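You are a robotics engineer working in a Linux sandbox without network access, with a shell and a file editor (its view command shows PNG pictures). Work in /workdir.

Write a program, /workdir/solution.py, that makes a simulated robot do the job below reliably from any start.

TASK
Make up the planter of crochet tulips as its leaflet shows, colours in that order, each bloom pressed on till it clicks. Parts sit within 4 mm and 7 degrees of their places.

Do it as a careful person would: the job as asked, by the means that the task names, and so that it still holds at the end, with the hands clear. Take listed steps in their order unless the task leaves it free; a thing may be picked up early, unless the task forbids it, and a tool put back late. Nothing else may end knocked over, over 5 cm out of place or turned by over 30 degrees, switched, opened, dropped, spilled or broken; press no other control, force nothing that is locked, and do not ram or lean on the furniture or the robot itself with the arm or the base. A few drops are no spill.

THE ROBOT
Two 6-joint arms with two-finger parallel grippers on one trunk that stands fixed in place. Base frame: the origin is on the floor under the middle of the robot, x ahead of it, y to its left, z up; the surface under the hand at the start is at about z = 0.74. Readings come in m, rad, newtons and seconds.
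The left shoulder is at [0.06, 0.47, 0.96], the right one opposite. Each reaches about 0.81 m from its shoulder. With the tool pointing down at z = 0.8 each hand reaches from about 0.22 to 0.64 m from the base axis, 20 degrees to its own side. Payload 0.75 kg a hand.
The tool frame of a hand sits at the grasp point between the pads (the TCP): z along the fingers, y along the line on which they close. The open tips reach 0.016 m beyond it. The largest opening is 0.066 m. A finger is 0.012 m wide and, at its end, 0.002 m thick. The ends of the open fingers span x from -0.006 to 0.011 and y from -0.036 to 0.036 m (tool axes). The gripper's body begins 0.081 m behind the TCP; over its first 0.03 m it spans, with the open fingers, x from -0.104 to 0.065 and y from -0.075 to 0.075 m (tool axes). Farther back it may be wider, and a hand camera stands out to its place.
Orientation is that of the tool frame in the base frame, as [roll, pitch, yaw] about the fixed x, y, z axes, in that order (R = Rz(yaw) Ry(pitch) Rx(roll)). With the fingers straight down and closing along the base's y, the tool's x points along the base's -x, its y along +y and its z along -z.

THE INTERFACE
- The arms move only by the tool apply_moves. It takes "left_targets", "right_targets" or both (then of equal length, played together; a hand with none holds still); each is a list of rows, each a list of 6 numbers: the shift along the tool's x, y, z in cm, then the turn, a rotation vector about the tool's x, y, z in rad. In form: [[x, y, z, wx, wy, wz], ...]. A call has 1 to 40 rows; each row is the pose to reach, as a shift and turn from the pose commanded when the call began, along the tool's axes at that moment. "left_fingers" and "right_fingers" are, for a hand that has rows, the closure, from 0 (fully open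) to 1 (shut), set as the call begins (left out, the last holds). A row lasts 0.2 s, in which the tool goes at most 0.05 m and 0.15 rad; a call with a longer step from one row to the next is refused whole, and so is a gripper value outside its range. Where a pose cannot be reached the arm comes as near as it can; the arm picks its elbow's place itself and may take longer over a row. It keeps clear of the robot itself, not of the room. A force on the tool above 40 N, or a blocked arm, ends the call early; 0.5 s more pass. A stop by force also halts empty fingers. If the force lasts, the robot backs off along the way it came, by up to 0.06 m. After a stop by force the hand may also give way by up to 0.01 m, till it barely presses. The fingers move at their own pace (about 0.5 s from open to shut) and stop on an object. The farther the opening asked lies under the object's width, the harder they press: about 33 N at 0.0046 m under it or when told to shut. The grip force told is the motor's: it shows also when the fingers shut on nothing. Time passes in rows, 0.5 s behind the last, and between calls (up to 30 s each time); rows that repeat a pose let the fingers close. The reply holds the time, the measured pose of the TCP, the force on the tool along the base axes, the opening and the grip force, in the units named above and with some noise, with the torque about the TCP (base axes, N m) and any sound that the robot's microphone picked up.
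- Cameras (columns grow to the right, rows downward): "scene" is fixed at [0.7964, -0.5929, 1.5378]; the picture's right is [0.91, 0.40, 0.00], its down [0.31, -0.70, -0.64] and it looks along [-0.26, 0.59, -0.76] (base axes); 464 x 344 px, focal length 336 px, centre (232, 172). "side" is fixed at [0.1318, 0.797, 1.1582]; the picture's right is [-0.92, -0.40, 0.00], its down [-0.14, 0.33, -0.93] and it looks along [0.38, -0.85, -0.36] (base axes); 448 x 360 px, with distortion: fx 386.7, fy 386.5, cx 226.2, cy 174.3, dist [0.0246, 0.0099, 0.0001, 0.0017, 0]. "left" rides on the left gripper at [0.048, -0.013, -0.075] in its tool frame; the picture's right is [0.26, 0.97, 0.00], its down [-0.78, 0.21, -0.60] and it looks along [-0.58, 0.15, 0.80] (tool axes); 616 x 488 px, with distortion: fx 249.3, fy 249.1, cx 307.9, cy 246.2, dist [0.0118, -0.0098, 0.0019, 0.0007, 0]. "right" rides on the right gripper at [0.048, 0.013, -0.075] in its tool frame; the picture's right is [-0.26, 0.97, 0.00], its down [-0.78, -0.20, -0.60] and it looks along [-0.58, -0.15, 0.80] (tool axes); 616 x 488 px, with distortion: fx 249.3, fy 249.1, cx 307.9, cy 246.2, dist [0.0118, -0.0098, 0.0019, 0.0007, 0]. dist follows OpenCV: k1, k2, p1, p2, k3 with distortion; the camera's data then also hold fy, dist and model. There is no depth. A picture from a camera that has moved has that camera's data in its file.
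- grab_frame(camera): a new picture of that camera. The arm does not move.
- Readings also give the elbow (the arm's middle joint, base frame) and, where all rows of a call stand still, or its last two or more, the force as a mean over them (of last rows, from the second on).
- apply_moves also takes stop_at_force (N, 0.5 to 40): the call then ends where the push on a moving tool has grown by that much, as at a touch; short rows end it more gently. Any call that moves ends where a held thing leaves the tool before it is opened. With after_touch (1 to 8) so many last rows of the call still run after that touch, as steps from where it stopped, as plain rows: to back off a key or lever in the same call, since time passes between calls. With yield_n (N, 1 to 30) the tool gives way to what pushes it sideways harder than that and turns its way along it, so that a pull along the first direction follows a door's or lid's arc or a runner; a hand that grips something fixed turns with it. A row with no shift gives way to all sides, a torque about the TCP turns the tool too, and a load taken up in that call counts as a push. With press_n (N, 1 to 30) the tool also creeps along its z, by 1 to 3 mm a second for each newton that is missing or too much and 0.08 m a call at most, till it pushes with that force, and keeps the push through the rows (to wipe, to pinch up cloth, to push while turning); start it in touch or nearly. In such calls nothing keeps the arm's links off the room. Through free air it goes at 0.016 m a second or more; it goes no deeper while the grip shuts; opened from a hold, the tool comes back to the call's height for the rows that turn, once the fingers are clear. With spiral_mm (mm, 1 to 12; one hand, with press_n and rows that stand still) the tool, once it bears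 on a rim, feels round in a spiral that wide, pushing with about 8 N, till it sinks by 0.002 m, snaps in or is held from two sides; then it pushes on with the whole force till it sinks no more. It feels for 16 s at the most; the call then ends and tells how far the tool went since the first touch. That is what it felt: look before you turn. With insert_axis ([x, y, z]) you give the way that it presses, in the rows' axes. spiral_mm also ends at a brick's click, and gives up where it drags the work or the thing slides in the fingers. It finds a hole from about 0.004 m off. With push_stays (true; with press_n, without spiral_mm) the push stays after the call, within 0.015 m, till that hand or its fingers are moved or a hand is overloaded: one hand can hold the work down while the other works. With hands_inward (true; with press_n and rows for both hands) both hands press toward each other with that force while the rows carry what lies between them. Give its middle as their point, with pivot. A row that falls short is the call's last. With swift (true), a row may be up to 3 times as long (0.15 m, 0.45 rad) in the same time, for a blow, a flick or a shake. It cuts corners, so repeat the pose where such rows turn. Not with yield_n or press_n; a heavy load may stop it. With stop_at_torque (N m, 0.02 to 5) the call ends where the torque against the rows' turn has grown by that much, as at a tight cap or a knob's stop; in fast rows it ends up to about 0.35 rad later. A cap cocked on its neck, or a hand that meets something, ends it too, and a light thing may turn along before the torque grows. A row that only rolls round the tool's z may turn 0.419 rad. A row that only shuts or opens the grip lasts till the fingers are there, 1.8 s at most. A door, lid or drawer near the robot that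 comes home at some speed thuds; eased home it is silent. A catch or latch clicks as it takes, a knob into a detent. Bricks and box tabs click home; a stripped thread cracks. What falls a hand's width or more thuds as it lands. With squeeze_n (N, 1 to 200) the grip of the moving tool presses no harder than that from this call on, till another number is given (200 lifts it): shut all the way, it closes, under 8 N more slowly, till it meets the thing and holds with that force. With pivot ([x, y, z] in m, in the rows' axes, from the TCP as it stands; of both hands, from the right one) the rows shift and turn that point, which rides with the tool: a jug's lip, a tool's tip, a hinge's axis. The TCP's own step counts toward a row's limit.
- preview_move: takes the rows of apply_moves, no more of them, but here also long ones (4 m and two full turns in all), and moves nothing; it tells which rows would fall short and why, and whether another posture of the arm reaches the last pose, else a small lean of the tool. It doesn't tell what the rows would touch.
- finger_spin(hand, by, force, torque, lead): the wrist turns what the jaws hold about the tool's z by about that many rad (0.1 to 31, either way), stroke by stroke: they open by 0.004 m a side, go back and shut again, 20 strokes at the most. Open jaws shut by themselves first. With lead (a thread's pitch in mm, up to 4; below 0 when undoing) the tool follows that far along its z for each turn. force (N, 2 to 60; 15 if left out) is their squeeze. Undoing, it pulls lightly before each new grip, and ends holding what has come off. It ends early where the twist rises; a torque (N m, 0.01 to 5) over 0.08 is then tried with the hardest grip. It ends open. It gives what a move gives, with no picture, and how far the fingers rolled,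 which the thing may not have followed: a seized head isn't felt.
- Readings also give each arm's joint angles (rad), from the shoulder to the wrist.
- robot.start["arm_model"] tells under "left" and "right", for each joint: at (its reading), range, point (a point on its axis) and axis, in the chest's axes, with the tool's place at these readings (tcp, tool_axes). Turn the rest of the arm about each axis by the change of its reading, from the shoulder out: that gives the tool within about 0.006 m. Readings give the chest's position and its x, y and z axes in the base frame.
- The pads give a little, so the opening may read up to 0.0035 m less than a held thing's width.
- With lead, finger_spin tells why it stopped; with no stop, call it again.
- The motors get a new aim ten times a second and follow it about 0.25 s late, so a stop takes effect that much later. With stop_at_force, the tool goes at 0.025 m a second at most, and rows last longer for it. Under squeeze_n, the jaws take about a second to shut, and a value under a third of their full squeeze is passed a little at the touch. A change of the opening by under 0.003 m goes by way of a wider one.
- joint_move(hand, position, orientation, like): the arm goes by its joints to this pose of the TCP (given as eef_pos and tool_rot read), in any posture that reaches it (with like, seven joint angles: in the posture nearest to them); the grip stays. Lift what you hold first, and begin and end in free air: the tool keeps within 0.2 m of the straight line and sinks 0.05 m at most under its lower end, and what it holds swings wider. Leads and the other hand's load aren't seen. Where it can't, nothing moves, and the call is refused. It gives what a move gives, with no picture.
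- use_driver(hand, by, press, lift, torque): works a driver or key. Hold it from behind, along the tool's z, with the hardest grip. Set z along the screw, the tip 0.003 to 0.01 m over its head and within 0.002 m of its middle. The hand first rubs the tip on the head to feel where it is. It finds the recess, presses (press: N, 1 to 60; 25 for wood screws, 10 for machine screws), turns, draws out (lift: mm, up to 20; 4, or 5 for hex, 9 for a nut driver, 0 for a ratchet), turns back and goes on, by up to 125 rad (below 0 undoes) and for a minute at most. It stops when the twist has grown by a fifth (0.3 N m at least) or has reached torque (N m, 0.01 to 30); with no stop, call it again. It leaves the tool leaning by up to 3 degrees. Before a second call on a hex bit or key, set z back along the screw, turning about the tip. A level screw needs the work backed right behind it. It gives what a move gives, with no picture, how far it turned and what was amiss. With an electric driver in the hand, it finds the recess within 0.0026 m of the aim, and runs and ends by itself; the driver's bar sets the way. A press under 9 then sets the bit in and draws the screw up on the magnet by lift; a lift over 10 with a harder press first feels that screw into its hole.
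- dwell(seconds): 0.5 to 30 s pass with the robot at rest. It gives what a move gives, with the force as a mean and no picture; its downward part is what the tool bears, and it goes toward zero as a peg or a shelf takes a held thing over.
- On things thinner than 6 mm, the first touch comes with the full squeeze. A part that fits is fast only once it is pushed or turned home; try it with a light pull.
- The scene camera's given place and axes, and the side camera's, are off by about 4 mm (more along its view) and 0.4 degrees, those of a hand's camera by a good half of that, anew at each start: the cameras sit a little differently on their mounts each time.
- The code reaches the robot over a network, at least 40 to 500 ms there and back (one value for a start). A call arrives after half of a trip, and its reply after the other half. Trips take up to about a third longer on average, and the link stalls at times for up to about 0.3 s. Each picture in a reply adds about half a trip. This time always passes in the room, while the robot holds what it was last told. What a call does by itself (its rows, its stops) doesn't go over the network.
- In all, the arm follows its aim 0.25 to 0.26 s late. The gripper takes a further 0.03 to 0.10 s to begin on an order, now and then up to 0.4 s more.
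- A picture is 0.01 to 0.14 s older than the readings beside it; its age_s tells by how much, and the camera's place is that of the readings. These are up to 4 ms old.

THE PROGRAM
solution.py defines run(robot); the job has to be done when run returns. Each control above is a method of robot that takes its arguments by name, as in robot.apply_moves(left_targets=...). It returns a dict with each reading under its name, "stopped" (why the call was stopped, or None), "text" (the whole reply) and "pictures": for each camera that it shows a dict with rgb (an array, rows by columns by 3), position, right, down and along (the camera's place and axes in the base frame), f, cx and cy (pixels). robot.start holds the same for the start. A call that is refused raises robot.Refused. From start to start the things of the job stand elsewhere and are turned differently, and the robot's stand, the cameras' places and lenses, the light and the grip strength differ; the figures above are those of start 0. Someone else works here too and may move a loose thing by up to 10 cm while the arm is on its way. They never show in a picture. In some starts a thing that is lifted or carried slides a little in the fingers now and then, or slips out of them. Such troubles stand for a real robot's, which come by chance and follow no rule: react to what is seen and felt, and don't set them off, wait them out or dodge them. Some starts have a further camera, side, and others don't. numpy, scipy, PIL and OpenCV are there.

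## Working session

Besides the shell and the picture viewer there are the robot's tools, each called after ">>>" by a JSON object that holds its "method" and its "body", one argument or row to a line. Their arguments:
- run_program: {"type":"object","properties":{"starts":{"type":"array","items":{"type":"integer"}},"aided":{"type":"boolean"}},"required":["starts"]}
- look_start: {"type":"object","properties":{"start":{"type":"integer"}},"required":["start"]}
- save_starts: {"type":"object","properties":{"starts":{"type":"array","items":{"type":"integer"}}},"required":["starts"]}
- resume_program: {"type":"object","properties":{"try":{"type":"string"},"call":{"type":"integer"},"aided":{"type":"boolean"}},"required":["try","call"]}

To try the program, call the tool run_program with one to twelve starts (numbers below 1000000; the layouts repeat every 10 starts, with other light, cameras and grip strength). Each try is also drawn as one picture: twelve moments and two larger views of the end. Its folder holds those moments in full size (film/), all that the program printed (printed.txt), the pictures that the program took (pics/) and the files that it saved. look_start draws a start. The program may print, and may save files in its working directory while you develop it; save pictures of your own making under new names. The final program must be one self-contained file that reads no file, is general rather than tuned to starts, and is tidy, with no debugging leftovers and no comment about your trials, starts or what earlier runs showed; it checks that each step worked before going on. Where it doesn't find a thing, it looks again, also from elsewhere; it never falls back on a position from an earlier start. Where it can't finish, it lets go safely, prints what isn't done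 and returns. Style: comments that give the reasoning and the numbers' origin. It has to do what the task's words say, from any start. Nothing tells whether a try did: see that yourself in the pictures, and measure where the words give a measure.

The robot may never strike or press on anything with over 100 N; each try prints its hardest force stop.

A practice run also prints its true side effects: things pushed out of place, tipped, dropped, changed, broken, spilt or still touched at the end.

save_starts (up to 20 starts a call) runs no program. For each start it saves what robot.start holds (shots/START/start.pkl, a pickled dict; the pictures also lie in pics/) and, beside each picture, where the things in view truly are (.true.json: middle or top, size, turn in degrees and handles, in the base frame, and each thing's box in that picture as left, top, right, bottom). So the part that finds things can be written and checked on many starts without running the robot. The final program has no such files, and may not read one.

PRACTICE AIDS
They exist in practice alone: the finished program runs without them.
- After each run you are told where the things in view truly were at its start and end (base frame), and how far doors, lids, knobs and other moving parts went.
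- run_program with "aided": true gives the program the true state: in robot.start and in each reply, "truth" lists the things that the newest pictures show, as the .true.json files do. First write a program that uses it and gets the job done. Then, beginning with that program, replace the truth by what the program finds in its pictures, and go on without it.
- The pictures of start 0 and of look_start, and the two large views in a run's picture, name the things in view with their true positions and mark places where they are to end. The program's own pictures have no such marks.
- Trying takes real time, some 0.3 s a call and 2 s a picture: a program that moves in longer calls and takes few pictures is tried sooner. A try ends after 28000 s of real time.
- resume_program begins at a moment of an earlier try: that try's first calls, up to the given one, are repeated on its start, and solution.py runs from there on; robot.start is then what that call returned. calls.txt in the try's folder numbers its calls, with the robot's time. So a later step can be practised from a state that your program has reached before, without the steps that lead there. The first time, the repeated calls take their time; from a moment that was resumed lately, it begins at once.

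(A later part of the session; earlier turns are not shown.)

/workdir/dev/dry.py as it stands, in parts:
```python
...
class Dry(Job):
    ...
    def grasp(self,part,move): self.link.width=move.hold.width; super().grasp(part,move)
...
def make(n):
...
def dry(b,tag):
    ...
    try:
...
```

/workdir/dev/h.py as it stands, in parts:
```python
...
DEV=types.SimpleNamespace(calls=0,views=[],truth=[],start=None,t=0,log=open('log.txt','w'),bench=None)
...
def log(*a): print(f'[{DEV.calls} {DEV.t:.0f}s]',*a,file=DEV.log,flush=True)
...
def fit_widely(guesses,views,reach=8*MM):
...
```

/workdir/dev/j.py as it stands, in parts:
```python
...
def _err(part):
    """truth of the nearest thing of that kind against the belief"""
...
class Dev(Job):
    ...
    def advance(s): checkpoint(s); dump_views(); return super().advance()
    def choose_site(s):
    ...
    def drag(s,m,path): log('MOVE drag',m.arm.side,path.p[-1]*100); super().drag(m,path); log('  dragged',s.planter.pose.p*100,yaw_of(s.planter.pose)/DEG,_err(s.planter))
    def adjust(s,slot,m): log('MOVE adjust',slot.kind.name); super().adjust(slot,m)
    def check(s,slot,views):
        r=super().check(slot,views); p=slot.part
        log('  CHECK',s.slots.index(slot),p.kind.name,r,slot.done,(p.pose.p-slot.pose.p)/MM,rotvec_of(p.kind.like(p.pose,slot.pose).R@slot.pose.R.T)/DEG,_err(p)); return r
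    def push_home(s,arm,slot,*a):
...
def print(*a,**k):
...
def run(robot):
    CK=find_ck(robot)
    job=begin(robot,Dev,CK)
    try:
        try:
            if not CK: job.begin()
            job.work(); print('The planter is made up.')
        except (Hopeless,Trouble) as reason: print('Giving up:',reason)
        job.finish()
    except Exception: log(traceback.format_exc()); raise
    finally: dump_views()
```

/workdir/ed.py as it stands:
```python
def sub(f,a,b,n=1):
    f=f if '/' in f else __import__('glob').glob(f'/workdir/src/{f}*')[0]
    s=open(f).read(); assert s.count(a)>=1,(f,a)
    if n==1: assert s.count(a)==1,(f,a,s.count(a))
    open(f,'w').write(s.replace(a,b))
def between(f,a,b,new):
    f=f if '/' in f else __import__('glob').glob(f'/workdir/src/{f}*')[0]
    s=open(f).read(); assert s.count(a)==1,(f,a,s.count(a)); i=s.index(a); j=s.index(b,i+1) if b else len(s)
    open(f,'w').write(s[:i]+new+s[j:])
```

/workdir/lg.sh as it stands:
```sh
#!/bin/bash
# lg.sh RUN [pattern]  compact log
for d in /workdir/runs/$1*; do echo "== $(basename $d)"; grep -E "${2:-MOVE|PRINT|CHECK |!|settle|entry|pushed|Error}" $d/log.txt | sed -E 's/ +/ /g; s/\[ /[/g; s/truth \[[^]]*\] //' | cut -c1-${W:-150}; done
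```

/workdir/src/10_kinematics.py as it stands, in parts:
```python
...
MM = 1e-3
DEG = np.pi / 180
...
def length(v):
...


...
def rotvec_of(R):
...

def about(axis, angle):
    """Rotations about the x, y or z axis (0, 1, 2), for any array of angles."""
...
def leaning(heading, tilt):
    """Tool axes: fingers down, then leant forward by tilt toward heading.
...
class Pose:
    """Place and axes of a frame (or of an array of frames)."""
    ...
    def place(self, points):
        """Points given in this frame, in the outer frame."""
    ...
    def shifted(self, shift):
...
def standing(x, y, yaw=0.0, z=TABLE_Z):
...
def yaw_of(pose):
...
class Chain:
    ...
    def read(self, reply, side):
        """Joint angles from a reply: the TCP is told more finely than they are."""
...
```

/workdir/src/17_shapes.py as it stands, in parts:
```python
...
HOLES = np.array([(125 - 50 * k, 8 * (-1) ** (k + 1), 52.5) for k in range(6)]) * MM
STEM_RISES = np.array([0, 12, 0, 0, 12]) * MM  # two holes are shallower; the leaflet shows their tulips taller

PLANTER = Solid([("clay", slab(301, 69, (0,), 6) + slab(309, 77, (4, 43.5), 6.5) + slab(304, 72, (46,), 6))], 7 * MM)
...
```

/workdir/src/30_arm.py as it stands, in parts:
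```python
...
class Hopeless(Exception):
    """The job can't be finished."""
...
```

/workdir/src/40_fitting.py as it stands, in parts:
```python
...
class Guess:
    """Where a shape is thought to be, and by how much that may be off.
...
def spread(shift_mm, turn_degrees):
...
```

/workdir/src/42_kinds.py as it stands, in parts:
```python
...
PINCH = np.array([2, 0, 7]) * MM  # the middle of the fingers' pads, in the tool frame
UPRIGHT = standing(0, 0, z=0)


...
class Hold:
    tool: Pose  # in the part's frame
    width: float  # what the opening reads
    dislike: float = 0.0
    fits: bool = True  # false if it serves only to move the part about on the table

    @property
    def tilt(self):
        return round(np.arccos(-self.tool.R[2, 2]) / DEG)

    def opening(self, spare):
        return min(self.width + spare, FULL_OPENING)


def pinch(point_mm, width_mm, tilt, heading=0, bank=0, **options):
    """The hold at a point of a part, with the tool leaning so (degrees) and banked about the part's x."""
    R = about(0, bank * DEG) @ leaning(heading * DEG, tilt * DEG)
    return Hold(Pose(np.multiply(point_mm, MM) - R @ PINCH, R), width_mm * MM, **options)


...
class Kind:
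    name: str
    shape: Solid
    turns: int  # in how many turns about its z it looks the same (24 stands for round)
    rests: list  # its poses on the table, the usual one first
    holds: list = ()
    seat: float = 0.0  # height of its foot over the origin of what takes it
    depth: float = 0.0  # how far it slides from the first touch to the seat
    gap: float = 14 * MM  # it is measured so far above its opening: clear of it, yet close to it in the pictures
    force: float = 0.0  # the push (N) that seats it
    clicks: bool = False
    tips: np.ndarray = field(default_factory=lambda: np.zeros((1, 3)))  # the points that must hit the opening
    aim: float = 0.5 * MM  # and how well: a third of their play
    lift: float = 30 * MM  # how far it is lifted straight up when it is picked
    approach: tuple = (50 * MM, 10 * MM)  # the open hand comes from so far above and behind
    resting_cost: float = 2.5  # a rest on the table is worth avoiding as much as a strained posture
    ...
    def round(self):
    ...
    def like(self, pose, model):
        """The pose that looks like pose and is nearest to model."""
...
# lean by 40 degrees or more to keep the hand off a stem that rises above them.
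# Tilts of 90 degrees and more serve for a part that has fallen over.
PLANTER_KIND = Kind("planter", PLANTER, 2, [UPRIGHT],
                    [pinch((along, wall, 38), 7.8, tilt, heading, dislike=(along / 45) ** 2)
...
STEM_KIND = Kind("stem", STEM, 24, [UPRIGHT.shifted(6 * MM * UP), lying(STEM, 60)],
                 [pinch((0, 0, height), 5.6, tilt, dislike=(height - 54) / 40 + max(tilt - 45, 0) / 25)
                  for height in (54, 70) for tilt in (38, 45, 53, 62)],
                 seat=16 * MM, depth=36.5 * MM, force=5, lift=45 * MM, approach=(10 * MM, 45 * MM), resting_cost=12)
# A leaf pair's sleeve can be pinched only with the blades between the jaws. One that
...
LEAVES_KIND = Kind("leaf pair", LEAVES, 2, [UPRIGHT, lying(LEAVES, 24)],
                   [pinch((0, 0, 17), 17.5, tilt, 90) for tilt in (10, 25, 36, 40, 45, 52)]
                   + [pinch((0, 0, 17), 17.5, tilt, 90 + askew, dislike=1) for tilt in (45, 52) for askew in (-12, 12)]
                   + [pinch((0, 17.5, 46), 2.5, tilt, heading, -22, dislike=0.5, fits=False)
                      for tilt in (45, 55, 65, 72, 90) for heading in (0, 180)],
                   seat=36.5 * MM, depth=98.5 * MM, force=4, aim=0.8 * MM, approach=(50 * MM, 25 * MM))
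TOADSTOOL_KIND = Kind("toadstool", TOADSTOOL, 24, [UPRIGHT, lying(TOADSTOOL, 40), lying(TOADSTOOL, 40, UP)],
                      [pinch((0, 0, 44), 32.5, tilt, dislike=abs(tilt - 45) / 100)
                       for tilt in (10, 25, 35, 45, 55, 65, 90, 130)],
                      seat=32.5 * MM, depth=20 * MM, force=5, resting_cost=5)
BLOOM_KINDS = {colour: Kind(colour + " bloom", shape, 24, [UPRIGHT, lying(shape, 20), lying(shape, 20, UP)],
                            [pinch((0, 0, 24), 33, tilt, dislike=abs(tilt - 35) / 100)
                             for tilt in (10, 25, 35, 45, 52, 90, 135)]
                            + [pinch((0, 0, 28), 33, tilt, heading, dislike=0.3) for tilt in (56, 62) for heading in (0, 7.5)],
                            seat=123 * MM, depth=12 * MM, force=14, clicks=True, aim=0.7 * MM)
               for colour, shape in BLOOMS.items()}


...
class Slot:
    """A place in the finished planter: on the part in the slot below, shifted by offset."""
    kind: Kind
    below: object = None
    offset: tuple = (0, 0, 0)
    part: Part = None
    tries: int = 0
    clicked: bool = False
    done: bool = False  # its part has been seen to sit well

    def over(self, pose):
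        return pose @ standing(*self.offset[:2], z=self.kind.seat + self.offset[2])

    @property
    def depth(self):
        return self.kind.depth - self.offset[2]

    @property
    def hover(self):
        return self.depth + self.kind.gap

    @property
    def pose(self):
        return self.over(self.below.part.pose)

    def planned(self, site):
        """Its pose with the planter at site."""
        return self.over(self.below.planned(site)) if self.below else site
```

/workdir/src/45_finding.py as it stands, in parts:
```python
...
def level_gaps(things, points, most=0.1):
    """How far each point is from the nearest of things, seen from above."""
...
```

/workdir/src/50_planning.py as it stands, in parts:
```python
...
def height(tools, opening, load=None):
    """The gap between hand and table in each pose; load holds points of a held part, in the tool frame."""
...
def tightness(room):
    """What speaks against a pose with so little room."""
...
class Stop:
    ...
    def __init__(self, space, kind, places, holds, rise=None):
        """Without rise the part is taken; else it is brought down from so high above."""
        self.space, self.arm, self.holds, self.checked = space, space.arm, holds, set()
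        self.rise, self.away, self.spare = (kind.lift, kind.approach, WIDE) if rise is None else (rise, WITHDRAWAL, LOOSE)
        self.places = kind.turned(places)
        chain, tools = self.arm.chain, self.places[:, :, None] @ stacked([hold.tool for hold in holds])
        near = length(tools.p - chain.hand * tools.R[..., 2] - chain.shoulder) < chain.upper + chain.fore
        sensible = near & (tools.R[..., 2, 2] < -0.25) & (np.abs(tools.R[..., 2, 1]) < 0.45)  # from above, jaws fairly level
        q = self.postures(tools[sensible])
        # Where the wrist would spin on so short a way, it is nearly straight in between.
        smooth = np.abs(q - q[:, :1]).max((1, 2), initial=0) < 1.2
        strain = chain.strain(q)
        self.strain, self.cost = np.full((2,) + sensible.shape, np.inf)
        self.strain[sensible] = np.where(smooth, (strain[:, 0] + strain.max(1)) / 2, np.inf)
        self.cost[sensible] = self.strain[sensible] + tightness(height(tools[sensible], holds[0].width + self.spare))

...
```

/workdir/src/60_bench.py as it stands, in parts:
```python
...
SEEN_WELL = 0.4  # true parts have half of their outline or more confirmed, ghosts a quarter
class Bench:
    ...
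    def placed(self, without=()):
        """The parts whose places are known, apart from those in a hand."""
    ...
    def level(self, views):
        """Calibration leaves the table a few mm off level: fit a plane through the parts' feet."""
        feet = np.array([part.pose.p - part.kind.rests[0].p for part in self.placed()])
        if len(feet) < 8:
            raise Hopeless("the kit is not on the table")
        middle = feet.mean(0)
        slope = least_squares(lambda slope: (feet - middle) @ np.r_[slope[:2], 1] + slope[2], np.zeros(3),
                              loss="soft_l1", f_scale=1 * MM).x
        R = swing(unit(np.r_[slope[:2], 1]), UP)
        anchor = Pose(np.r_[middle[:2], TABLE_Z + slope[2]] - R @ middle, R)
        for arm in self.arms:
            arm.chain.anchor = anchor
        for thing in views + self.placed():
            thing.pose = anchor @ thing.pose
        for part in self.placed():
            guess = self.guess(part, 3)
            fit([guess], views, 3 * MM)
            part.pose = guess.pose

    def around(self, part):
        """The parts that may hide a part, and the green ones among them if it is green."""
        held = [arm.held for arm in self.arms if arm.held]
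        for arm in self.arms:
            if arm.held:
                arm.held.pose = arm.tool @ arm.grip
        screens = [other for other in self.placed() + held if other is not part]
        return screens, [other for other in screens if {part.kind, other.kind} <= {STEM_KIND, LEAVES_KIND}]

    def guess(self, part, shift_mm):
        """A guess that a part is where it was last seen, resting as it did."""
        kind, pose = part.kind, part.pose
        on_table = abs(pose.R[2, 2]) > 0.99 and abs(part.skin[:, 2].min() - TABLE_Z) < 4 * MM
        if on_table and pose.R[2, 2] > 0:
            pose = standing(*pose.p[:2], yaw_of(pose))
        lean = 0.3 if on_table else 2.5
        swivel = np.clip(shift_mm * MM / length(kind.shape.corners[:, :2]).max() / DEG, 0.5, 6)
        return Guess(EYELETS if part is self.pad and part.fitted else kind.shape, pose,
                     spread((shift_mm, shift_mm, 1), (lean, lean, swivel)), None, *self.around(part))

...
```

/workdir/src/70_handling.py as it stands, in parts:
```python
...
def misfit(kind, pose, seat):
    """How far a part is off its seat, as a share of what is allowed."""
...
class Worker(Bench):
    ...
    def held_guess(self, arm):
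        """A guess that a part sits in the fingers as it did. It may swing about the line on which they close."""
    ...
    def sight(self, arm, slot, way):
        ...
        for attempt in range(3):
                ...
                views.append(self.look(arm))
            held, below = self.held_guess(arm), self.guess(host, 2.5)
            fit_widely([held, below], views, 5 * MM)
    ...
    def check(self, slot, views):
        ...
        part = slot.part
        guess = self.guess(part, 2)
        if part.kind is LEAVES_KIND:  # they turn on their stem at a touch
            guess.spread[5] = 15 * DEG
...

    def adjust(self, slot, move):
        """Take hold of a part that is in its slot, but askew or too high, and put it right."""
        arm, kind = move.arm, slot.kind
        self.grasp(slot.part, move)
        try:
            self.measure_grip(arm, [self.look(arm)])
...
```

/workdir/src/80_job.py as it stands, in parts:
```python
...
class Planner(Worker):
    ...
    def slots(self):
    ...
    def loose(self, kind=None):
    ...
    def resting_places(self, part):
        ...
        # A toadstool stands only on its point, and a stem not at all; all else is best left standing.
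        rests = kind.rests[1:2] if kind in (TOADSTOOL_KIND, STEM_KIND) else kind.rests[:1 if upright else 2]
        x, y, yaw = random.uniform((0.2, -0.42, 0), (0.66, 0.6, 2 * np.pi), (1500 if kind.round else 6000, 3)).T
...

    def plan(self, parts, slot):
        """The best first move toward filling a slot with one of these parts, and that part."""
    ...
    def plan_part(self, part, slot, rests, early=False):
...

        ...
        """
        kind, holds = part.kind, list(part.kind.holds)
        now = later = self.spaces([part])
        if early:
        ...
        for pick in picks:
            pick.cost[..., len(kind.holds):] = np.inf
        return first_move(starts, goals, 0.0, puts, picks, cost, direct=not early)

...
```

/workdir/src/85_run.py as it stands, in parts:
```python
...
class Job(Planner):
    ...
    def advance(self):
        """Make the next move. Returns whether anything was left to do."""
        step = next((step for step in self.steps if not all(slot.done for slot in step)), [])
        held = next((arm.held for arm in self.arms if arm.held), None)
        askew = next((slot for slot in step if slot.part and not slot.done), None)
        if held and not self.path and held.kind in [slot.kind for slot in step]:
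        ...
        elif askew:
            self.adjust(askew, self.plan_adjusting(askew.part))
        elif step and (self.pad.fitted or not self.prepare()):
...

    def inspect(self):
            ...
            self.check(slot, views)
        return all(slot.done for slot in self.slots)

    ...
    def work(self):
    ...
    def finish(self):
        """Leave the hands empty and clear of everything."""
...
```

```bash
cd /workdir; export OMP_NUM_THREADS=1 OPENBLAS_NUM_THREADS=1
python - <<'E'
from ed import *
sub('17','''STEM_RISES = np.array([0, 12, 0, 0, 12]) * MM  # two holes are shallower; the leaflet shows their tulips taller
''','''# The holes differ in depth, as the tulips on the leaflet do in height: so much higher than the middle ones a stem stands.
STEM_RISES = np.array([-10, 12, 0, 0, 12]) * MM
''')
sub('60','''        kind, pose = part.kind, part.pose
        on_table''','''        kind, pose = part.kind, part.pose
        if part.fitted and part is not self.pad:
            # It rides on the axis of a hole, in which a stem leans by up to 2 degrees. Leaves turn at a touch.
            mouth = min(self.pad.pose.place(HOLES), key=lambda mouth: length(mouth[:2] - pose.p[:2]))
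            return Guess(kind.shape, standing(*mouth[:2], yaw_of(pose), pose.p[2]),
                         spread((1.2, 1.2, shift_mm), (2, 2, 15 if kind is LEAVES_KIND else 1)),
                         Pose(mouth, np.eye(3)), *self.around(part))
        on_table''')
between('70','''        guess = self.guess(part, 2)
''','''    def adjust(''','''        guess = self.guess(part, 3)
        fit_widely([guess], views, 6 * MM)
        if guess.agreement < SEEN_WELL:
            return False
        part.pose = part.kind.like(guess.pose, part.pose)
        seat = slot.pose if part is self.pad else slot.planned(self.site)
        if part is not self.pad:  # its hole holds it sideways
            seat = Pose(np.r_[part.pose.p[:2], seat.p[2]], seat.R)
        slot.done = misfit(part.kind, part.pose, seat) < 1 and (slot.clicked or not part.kind.clicks)
        if slot.done and part.kind is STEM_KIND:  # the hole's floor tells its height better than its small top does
            part.pose = part.pose.shifted(seat.p - part.pose.p)
        return True

''')
sub('70','held, below = self.held_guess(arm), self.guess(host, 2.5)','held, below = self.held_guess(arm), self.guess(host, 0.5 if host.kind is STEM_KIND else 2.5)')
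sub('70','''        arm, kind = move.arm, slot.kind
        self.grasp(slot.part, move)
''','''        arm, kind = move.arm, slot.kind
        self.grasp(slot.part, move)
''')
sub('42','''    tries: int = 0
''','''    tries: int = 0  # to put a part in
    corrections: int = 0  # of a part that was in
''')
sub('42','''    def over(self, pose):''','''    @property
    def settled(self):
        """Whether it is done, or as good as three corrections could make it."""
        return self.done or self.part is not None and self.corrections >= 3

    def over(self, pose):''')
sub('85','if not all(slot.done for slot in step)','if not all(slot.settled for slot in step)')
sub('85','if slot.part and not slot.done), None)','if slot.part and not slot.settled), None)')
sub('85','''            self.adjust(askew,''','''            askew.corrections += 1
            self.adjust(askew,''')
sub('85','return all(slot.done for slot in self.slots)','return all(slot.settled for slot in self.slots)')
sub('85','''        job.work()
        print("The planter is made up.")
    except (Hopeless, Trouble) as reason:
        print(f"Giving up: {reason}.")
        print("Not fitted:", ", ".join(slot.kind.name for slot in job.slots if not slot.done) or "all parts")
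    job.finish()''','''        job.work()
    except (Hopeless, Trouble) as reason:
        print(f"Giving up: {reason}.")
    job.finish()
    undone = [slot.kind.name for slot in job.slots if not slot.done] if job.slots else ["all parts"]
    print("Not fitted as they should be: " + ", ".join(undone) if undone else "The planter is made up.")''')
sub('dev/j.py',"log('  CHECK',s.slots.index(slot),p.kind.name,r,slot.done,(p.pose.p-slot.pose.p)/MM,rotvec_of(p.kind.like(p.pose,slot.pose).R@slot.pose.R.T)/DEG,_err(p)); return r",
"seat=slot.pose if p is s.pad else slot.planned(s.site)\n        log('  CHECK',s.slots.index(slot),p.kind.name,r,slot.done,(p.pose.p-seat.p)/MM,rotvec_of(p.kind.like(p.pose,seat).R@seat.R.T)/DEG,_err(p)); return r")
sub('dev/j.py',"job.work(); print('The planter is made up.')","job.work(); print('END done=%d/17'%sum(x.done for x in job.slots))")
sub('dev/j.py',"    def adjust(s,slot,m): log('MOVE adjust',slot.kind.name); super().adjust(slot,m)","""    def adjust(s,slot,m):
        log('MOVE adjust',slot.kind.name); DEV.adj=getattr(DEV,'adj',0)+1
        if DEV.adj>globals().get('MOST_ADJ',8): raise Hopeless('dev: adjusts')
        super().adjust(slot,m)""")
E
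grep -n "def standing" -A8 src/10_kinematics.py; grep -n "def yaw_of" -A5 src/10_kinematics.py; ls runs/042_start6/ck3* runs/042_start6/ck41*
```

```text
121:def standing(x, y, yaw=0.0, z=TABLE_Z):
122-    x, y, yaw, z = np.broadcast_arrays(x, y, yaw, z)
123-    return Pose(np.stack([x, y, z], -1).astype(float), about(2, yaw))
124-
125-
126-def stacked(poses, axis=0):
127-    return Pose(np.stack([pose.p for pose in poses], axis), np.stack([pose.R for pose in poses], axis))
128-
129-
130:def yaw_of(pose):
131-    return np.arctan2(pose.R[..., 1, 0], pose.R[..., 0, 0])
132-
133-
134-def angle_between(a, b):
135-    return np.arctan2(length(np.cross(a, b)), (a * b).sum(-1))
runs/042_start6/ck300.pkl
runs/042_start6/ck338.pkl
runs/042_start6/ck377.pkl
runs/042_start6/ck414.pkl
```

```bash
cd /workdir; W=170 ./lg.sh 038_start5 'MOVE|PRINT|CHECK |!|entry|pushed|fit' | head -40; head -c 1500 runs/038_start5/calls.txt | tail -c 700; sed -n 66,84p runs/038_start5/calls.txt | cut -c1-200
```

```text
== 038_start5
[66 120s] PRINT The leaflet shows, from the left: red, yellow, purple, white, pink
[66 120s] MOVE pad right 3.5 from [34.1 -0.3] rest [26.6 6.4] h109 t25 at [0. 0. 50.5]
[68 156s] fit [30] PAD a0.95 s472 d[-1.1 1.5 0.8] r[-0.1 -0. -0.1] q0.4
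[77 169s] fit [31] PAD a0.87 s354 d[-0.7 0.2 0.6] r[-0.5 -0. -0. ] q0.5
[79 175s] fit [32] PAD a0.70 s270 d[0.3 0.9 -0.4] r[0. -0.7 -0.4] q0.6
[86 185s] fit [33] PAD a0.78 s390 d[-0.3 -0.7 0.4] r[-0.2 -0.1 0.3] q0.5
[86 185s] MOVE drag right [52. -2. 74.]
[89 191s] fit [34] PLANTER a0.94 s309 d[-0.4 -2.8 0.5] r[-0.1 -0.1 0.3] q1.6
[98 209s] PRINT Trouble: something keeps the hand from the planter.
[162 326s] MOVE drag right [52. -2. 74.]
[165 340s] fit [65] PLANTER a0.86 s287 d[0.4 1.6 0.4] r[0. -0.2 0.1] q1.5
[175 360s] fit [66, 67] PLANTER a0.90 s512 d[0.2 -0.5 -0.2] r[-0.1 -0. 1.3] q0.8
[175 360s] MOVE pad right 2.5 from [26.5 6.4] slot 0 [52. -1.8] h58 t25 at [0. 0. 50.5]
[179 371s] fit [68] PAD a0.82 s411 d[-0.4 0.3 0.4] r[-0.2 -0.2 0.1] q0.4
[189 386s] fit [69] PAD a0.69 s267 d[0. -0.9 -0.1] r[0. -0.6 -0.2] q0.6
[193 397s] fit [70, 71] PAD a0.61 s498 d[-1. 1. -2.7] r[1. 1.3 0. ] q0.5 PLANTER a0.08 s50 d[0.2 -0.1 0.1] r[0. 0. -0.2] q2.0
[195 400s] fit [70, 71, 72] PAD a0.54 s827 d[0.4 2.1 -3.7] r[1. 1.5 -0.5] q0.3 PLANTER a0.18 s200 d[0.9 0. 0.2] r[-0. 0. 0.4] q1.2
[197 409s] fit [70, 71, 72, 73] PAD a0.54 s1097 d[0.8 2. -4.6] r[1.1 1.4 -0.1] q0.3 PLANTER a0.24 s352 d[-1.6 1.1 0.2] r[0. -0.1 -0.5] q0.7
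[197 409s] PRINT Trouble: the place for the pad is not where it was.
[253 517s] ! apply_moves ['heard: thud', 'stopped in row 14 (right hand): the held thing left the tool; the commanded pose is now the measured one']
[253 517s] PRINT Trouble: the pad slipped out of the fingers.
[318 632s] MOVE pad right 6.5 from [25. -26.7] rest [59.5 -32.4] h69 t10 at [0. 0. 49.5]
[320 649s] fit [130] PAD a0.91 s509 d[-2.5 -0.2 1.5] r[-0.2 -0. -0.3] q0.4
[326 659s] fit [131] PAD a0.84 s374 d[-0.6 -0.7 0.1] r[-0.3 -0.5 0.1] q0.5
[327 662s] ! apply_moves ['stopped in row 11 (right hand): the held thing left the tool; the commanded pose is now the measured one']
[327 662s] PRINT Trouble: the pad slipped out of the fingers.
[393 780s] MOVE pad right 5.4 from [26.6 -26.4] slot 0 [52. -1.8] h55 t25 at [0. 0. 50.5]
[395 789s] fit [162] PAD a0.88 s439 d[-1.5 0.3 1.5] r[-0.2 -0.2 -0. ] q0.4
[402 801s] fit [163] PAD a0.81 s325 d[-0.3 -0.5 -0.2] r[-0.2 -0.8 0.1] q0.5
[406 813s] fit [164, 165] PAD a0.63 s518 d[-1.1 1.1 -0.4] r[0.9 1.6 0. ] q0.4 PLANTER a0.10 s61 d[0. -0.4 0.3] r[-0.1 -0. 0.2] q2.0
[408 817s] fit [164, 165, 166] PAD a0.56 s726 d[-1.2 1.3 -0.7] r[1. 1.7 -0.1] q0.4 PLANTER a0.18 s163 d[-0.9 0.3 -0. ] r[-0.1 0. -0. ] q1.5
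[410 826s] PRINT The yellow bloom has left its place.
[410 826s] fit [164, 165, 166, 167] PAD a0.55 s1042 d[0. 2.1 -1.7] r[0.7 1.1 -0.1] q0.3 PLANTER a0.29 s420 d[-1.8 0.4 0.6] r[-0.3 0. -0.2] q0.5
[410 826s] PRINT Trouble: the place for the pad is not where it was.
 cost[free] += self.fitting_cost(slot, sites[free])
 File "solution.py", line 2158, in fitting_cost
oves
39 70.1 s grab_frame
40 74.4 s apply_moves
41 74.5 s grab_frame
42 77.7 s apply_moves
43 77.8 s grab_frame
44 82.3 s apply_moves
45 82.4 s grab_frame
46 85.4 s apply_moves
47 85.5 s grab_frame
48 88.2 s apply_moves
49 88.3 s grab_frame
50 90.9 s apply_moves
51 91.0 s grab_frame
52 94.9 s apply_moves
53 95.0 s grab_frame
54 98.0 s apply_moves
55 98.1 s grab_frame
56 101.8 s apply_moves
57 101.9 s grab_frame
58 105.5 s apply_moves
59 105.6 s grab_frame
60 108.5 s apply_moves
61 108.6 s grab_frame
62 112.2 s apply_moves
63 112.3 s grab_frame
64 115.8 s apply_moves
65 115.9 s grab_frame
66 120.1 s apply_moves
67 155.5 s apply_moves
68 155.6 s grab_frame
69 157.9 s apply_moves
70 160.2 s app66 120.1 s apply_moves
67 155.5 s apply_moves
68 155.6 s grab_frame
69 157.9 s apply_moves
70 160.2 s apply_moves
71 161.4 s apply_moves
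72 162.6 s apply_moves
73 163.8 s apply_moves
74 165.0 s apply_moves
75 166.5 s apply_moves
76 168.9 s apply_moves
77 169.0 s grab_frame
78 175.2 s apply_moves
79 175.3 s grab_frame
80 177.8 s apply_moves
81 179.0 s apply_moves
82 180.2 s apply_moves
83 181.2 s apply_moves
84 182.1 s apply_moves
```

```bash
cd /workdir; export OMP_NUM_THREADS=1 OPENBLAS_NUM_THREADS=1; python - <<'E'
from ed import *
sub('42','''def pinch(point_mm, width_mm, tilt, heading=0, bank=0, **options):
    """The hold at a point of a part, with the tool leaning so (degrees) and banked about the part's x."""
    R = about(0, bank * DEG) @ leaning(heading * DEG, tilt * DEG)
    return Hold(Pose(np.multiply(point_mm, MM) - R @ PINCH, R), width_mm * MM, **options)''','''def pinch(point_mm, width_mm, tilt, heading=0, bank=0, spot=PINCH, **options):
    """The hold of a part's point at a spot of the fingers, with the tool leaning so (degrees) and banked about the part's x."""
    R = about(0, bank * DEG) @ leaning(heading * DEG, tilt * DEG)
    return Hold(Pose(np.multiply(point_mm, MM) - R @ spot, R), width_mm * MM, **options)''')
sub('42','''UPRIGHT = standing(0, 0, z=0)
''','''FINGERTIP = np.array([-1, 0, 14.7]) * MM  # and a spot near their corner, for a stem that lies on the table
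UPRIGHT = standing(0, 0, z=0)
''')
sub('42','''                  for height in (54, 70) for tilt in (38, 45, 53, 62)],''','''                  for height in (54, 70) for tilt in (38, 45, 53, 62)]
                 + [pinch((0, 0, 68), 5.6, tilt, spot=FINGERTIP, dislike=2) for tilt in (50, 60, 70)],''')
sub('42','''                   + [pinch((0, 17.5, 46), 2.5, tilt, heading, -22, dislike=0.5, fits=False)
                      for tilt in (45, 55, 65, 72, 90) for heading in (0, 180)],''','''                   + [pinch((near, 17.5, 46), 2.5, tilt, heading, -22, dislike=0.5, fits=False)
                      for tilt in (45, 55, 65, 72, 90) for heading, near in ((0, -2.5), (180, 2.5))],''')
E
cat > dev/lyingtest.py <<'E'
exec(open('/workdir/dev/dry.py').read().split("if __name__")[0])
n=int(sys.argv[1]); b=make(n); b.choose_site(); rng=np.random.default_rng(1)
def until(kind):
    while True:
        step=next(s for s in b.steps if not all(x.done for x in s))
        if step[0].kind is kind and sum(x.done for x in step)>=min(2,len(step)-1): return step
        b.advance()
for kind in (STEM_KIND,LEAVES_KIND,BLOOM_KINDS['red'],TOADSTOOL_KIND):
    step=until(kind); slot=next(s for s in step if not s.part); part=b.loose(slot.kind)[0]; old=part.pose
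    others=np.vstack([p.skin for p in b.placed([part])]+[b.clutter.skin])
    for rest in slot.kind.rests[1:]:
        out=[]; t0=time.time()
        while len(out)<14:
            part.pose=standing(*rng.uniform((.25,-.3,0),(.68,.4,6.3)))@rest
            gap=level_gaps(others,part.skin).min()
            if gap<4*MM: continue
            m,_=b.plan([part],slot); out.append('%.0f%s'%(m.cost,'' if m.last else '>') if m.arm else 'NONE(%d,%d g%d)'%(*(part.pose.p[:2]*100),gap/MM))
        print(n,slot.kind.name,round(rest.R[2,2],1),*out,'%.0fs'%(time.time()-t0),flush=True)
    part.pose=old
E
timeout 550 python dev/lyingtest.py 6 > /tmp/o1 2>&1 & timeout 550 python dev/lyingtest.py 5 > /tmp/o2 2>&1; wait; cat /tmp/o1 /tmp/o2 | cut -c1-330
```

```text
6 stem 0.0 NONE(47,36 g21) NONE(65,-8 g25) NONE(60,-1 g8) 4 4 4 4 NONE(50,-11 g31) NONE(31,27 g21) NONE(58,-16 g27) 4 NONE(62,31 g10) NONE(34,14 g4) 5 5s
6 leaf pair -0.1 8> 8> 7> 17> NONE(54,-17 g15) NONE(29,14 g62) NONE(67,-12 g4) 16> 8> NONE(38,-8 g5) NONE(57,11 g12) NONE(66,-1 g34) 8> 8> 24s
6 purple bloom 0.1 NONE(61,-2 g57) 1 3 5> NONE(57,0 g26) NONE(63,-28 g38) 1 2 4> 1 1 NONE(28,37 g40) NONE(26,-16 g57) 2 14s
6 purple bloom -1.0 6> 6> 6> NONE(66,25 g43) 6> 6> 6> 6> 6> 6> 7> 6> NONE(66,22 g13) 6> 27s
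6 toadstool 0.3 NONE(62,0 g31) 2 11> 1 2 8> 1 NONE(66,2 g12) NONE(27,-3 g59) 1 2 1 1 8> 6s
6 toadstool -1.0 NONE(36,-10 g7) NONE(57,-21 g100) NONE(60,-17 g86) NONE(33,-12 g24) NONE(34,24 g83) NONE(64,6 g51) NONE(32,3 g98) NONE(60,-26 g64) NONE(59,34 g100) NONE(31,0 g92) NONE(33,-5 g51) NONE(54,28 g74) NONE(65,26 g55) NONE(33,3 g87) 8s
5 stem 0.0 NONE(47,36 g44) 6 6 4 NONE(58,-16 g47) 6 NONE(62,31 g28) 6 5 6 NONE(63,0 g5) 4 NONE(60,-25 g69) NONE(32,-3 g60) 5s
5 leaf pair -0.1 17> NONE(62,14 g5) NONE(67,-12 g12) 8> 15> 8> 15> 7> NONE(66,-1 g32) 8> 8> NONE(61,-2 g33) NONE(38,-2 g17) NONE(41,5 g5) 22s
5 purple bloom 0.1 5> NONE(63,-28 g59) NONE(67,-11 g10) 2 NONE(40,23 g14) 0 4> 2 2 NONE(28,37 g34) NONE(26,-16 g71) 2 NONE(55,-10 g13) 0 16s
5 purple bloom -1.0 6> 7> 6> 6> 6> NONE(63,-7 g65) 6> 8> 6> NONE(62,0 g41) 6> 6> 6> 6> 27s
5 toadstool 0.3 8> 1 1 NONE(66,2 g21) NONE(27,-3 g38) 1 4 1 1 1 1 1 1 8> 3s
5 toadstool -1.0 NONE(34,24 g65) NONE(64,6 g36) NONE(32,3 g100) NONE(60,-26 g85) NONE(59,34 g100) NONE(31,0 g100) NONE(33,-5 g100) NONE(43,-21 g37) NONE(54,28 g65) NONE(65,26 g50) NONE(33,3 g100) NONE(67,-1 g28) NONE(59,2 g7) NONE(37,36 g100) 7s
```

```bash
cd /workdir; export OMP_NUM_THREADS=1 OPENBLAS_NUM_THREADS=1; python - <<'E'
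from ed import *
sub('42','''    holds: list = ()
''','''    holds: list = ()
    fallen_holds: list = ()  # further ones for a part that has fallen over
''')
sub('42','''# Tilts of 90 degrees and more serve for a part that has fallen over.
''','''# A part that has fallen over is taken with any tilt; below 0, the camera is on the other side.
FALLEN_TILTS = (75, 90, -90, -105, -120, -135)
''')
sub('42','''                  for height in (54, 70) for tilt in (38, 45, 53, 62)]
                 + [pinch((0, 0, 68), 5.6, tilt, spot=FINGERTIP, dislike=2) for tilt in (50, 60, 70)],''','''                  for height in (54, 70) for tilt in (38, 45, 53, 62)],
                 [pinch((0, 0, 68), 5.6, tilt, spot=FINGERTIP, fits=0 < tilt < 75) for tilt in (45, 55, 65) + FALLEN_TILTS],''')
sub('42','''                      for tilt in (45, 55, 65, 72, 90) for heading, near in ((0, -2.5), (180, 2.5))],''','''                      for tilt in (45, 55, 65, 72) for heading, near in ((0, -2.5), (180, 2.5))],
                   [pinch((near * np.sign(tilt), 17.5, 46), 2.5, tilt, heading, -22, dislike=0.5, fits=False)
                    for tilt in FALLEN_TILTS[1:] for heading, near in ((0, -2.5), (180, 2.5))],''')
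sub('42','''                       for tilt in (10, 25, 35, 45, 55, 65, 90, 130)],''','''                       for tilt in (10, 25, 35, 45, 55, 65)],
                      [pinch((0, 0, 44), 32.5, tilt, dislike=0.3, fits=False) for tilt in FALLEN_TILTS + (-150,)],''')
sub('42','''for tilt in (10, 25, 35, 45, 52, 90, 135)]''','''for tilt in (10, 25, 35, 45, 52)]''')
sub('42','''for tilt in (56, 62) for heading in (0, 7.5)],
''','''for tilt in (56, 62) for heading in (0, 7.5)],
                            [pinch((0, 0, 22), 33, tilt, dislike=0.3, fits=False) for tilt in FALLEN_TILTS]
                            + [pinch((0, 0, 20), 39.5, 0, bank=bank, dislike=1, fits=False) for bank in (-90, 90)],  # end to end
''')
sub('80','''        kind, holds = part.kind, list(part.kind.holds)
''','''        kind = part.kind
        holds = [*kind.holds, *kind.fallen_holds * (part.pose.R[2, 2] < 0.9)]
''')
sub('80','''            pick.cost[..., len(kind.holds):] = np.inf
''','''            pick.cost[..., len(holds) - bool(holder):] = np.inf
''')
sub('80','''        rests = kind.rests[1:2] if kind in (TOADSTOOL_KIND, STEM_KIND) else kind.rests[:1 if upright else 2]''','''        rests = kind.rests[1:2] if kind in (TOADSTOOL_KIND, STEM_KIND) else kind.rests[:1 if upright else 2]''')
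sub('50','tightness(height(tools[sensible], holds[0].width + self.spare))','tightness(height(tools[sensible], holds[0].width + self.spare))')
E
grep -n "fallen_holds" src/*.py | head; timeout 550 python dev/lyingtest.py 6 > /tmp/o1 2>&1 & timeout 550 python dev/lyingtest.py 5 > /tmp/o2 2>&1; wait; cat /tmp/o1 /tmp/o2 | cut -c1-330
```

```text
src/42_kinds.py:48:    fallen_holds: list = ()  # further ones for a part that has fallen over
src/80_job.py:200:        holds = [*kind.holds, *kind.fallen_holds * (part.pose.R[2, 2] < 0.9)]
Traceback (most recent call last):
  File "/workdir/dev/lyingtest.py", line 9, in <module>
    step=until(kind); slot=next(s for s in step if not s.part); part=b.loose(slot.kind)[0]; old=part.pose
  File "/workdir/dev/lyingtest.py", line 7, in until
    b.advance()
    ~~~~~~~~~^^
  File "/workdir/src/85_run.py", line 64, in advance
    elif step and (self.pad.fitted or not self.prepare()):
                                          ~~~~~~~~~~~~^^
  File "/workdir/src/85_run.py", line 25, in prepare
    move, part = self.plan_aside(in_the_way)
                 ~~~~~~~~~~~~~~~^^^^^^^^^^^^
  File "/workdir/src/80_job.py", line 191, in plan_aside
    moves = [(self.plan_part(part, self.open_slots(part.kind)[0], True, early=True), part) for part in parts]
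              ~~~~~~~~~~~~~~^^^^^^^^^^^^^^^^^^^^^^^^^^^^^^^^^^^^^^^^^^^^^^^^^^^^^^^
  File "/workdir/src/80_job.py", line 200, in plan_part
    holds = [*kind.holds, *kind.fallen_holds * (part.pose.R[2, 2] < 0.9)]
                           ~~~~~~~~~~~~~~~~~~^~~~~~~~~~~~~~~~~~~~~~~~~~~
TypeError: can't multiply sequence by non-int of type 'numpy.bool'
Traceback (most recent call last):
  File "/workdir/dev/lyingtest.py", line 9, in <module>
    step=until(kind); slot=next(s for s in step if not s.part); part=b.loose(slot.kind)[0]; old=part.pose
  File "/workdir/dev/lyingtest.py", line 7, in until
    b.advance()
    ~~~~~~~~~^^
  File "/workdir/src/85_run.py", line 64, in advance
    elif step and (self.pad.fitted or not self.prepare()):
                                          ~~~~~~~~~~~~^^
  File "/workdir/src/85_run.py", line 25, in prepare
    move, part = self.plan_aside(in_the_way)
                 ~~~~~~~~~~~~~~~^^^^^^^^^^^^
  File "/workdir/src/80_job.py", line 191, in plan_aside
    moves = [(self.plan_part(part, self.open_slots(part.kind)[0], True, early=True), part) for part in parts]
              ~~~~~~~~~~~~~~^^^^^^^^^^^^^^^^^^^^^^^^^^^^^^^^^^^^^^^^^^^^^^^^^^^^^^^
  File "/workdir/src/80_job.py", line 200, in plan_part
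    holds = [*kind.holds, *kind.fallen_holds * (part.pose.R[2, 2] < 0.9)]
                           ~~~~~~~~~~~~~~~~~~^~~~~~~~~~~~~~~~~~~~~~~~~~~
TypeError: can't multiply sequence by non-int of type 'numpy.bool'
```

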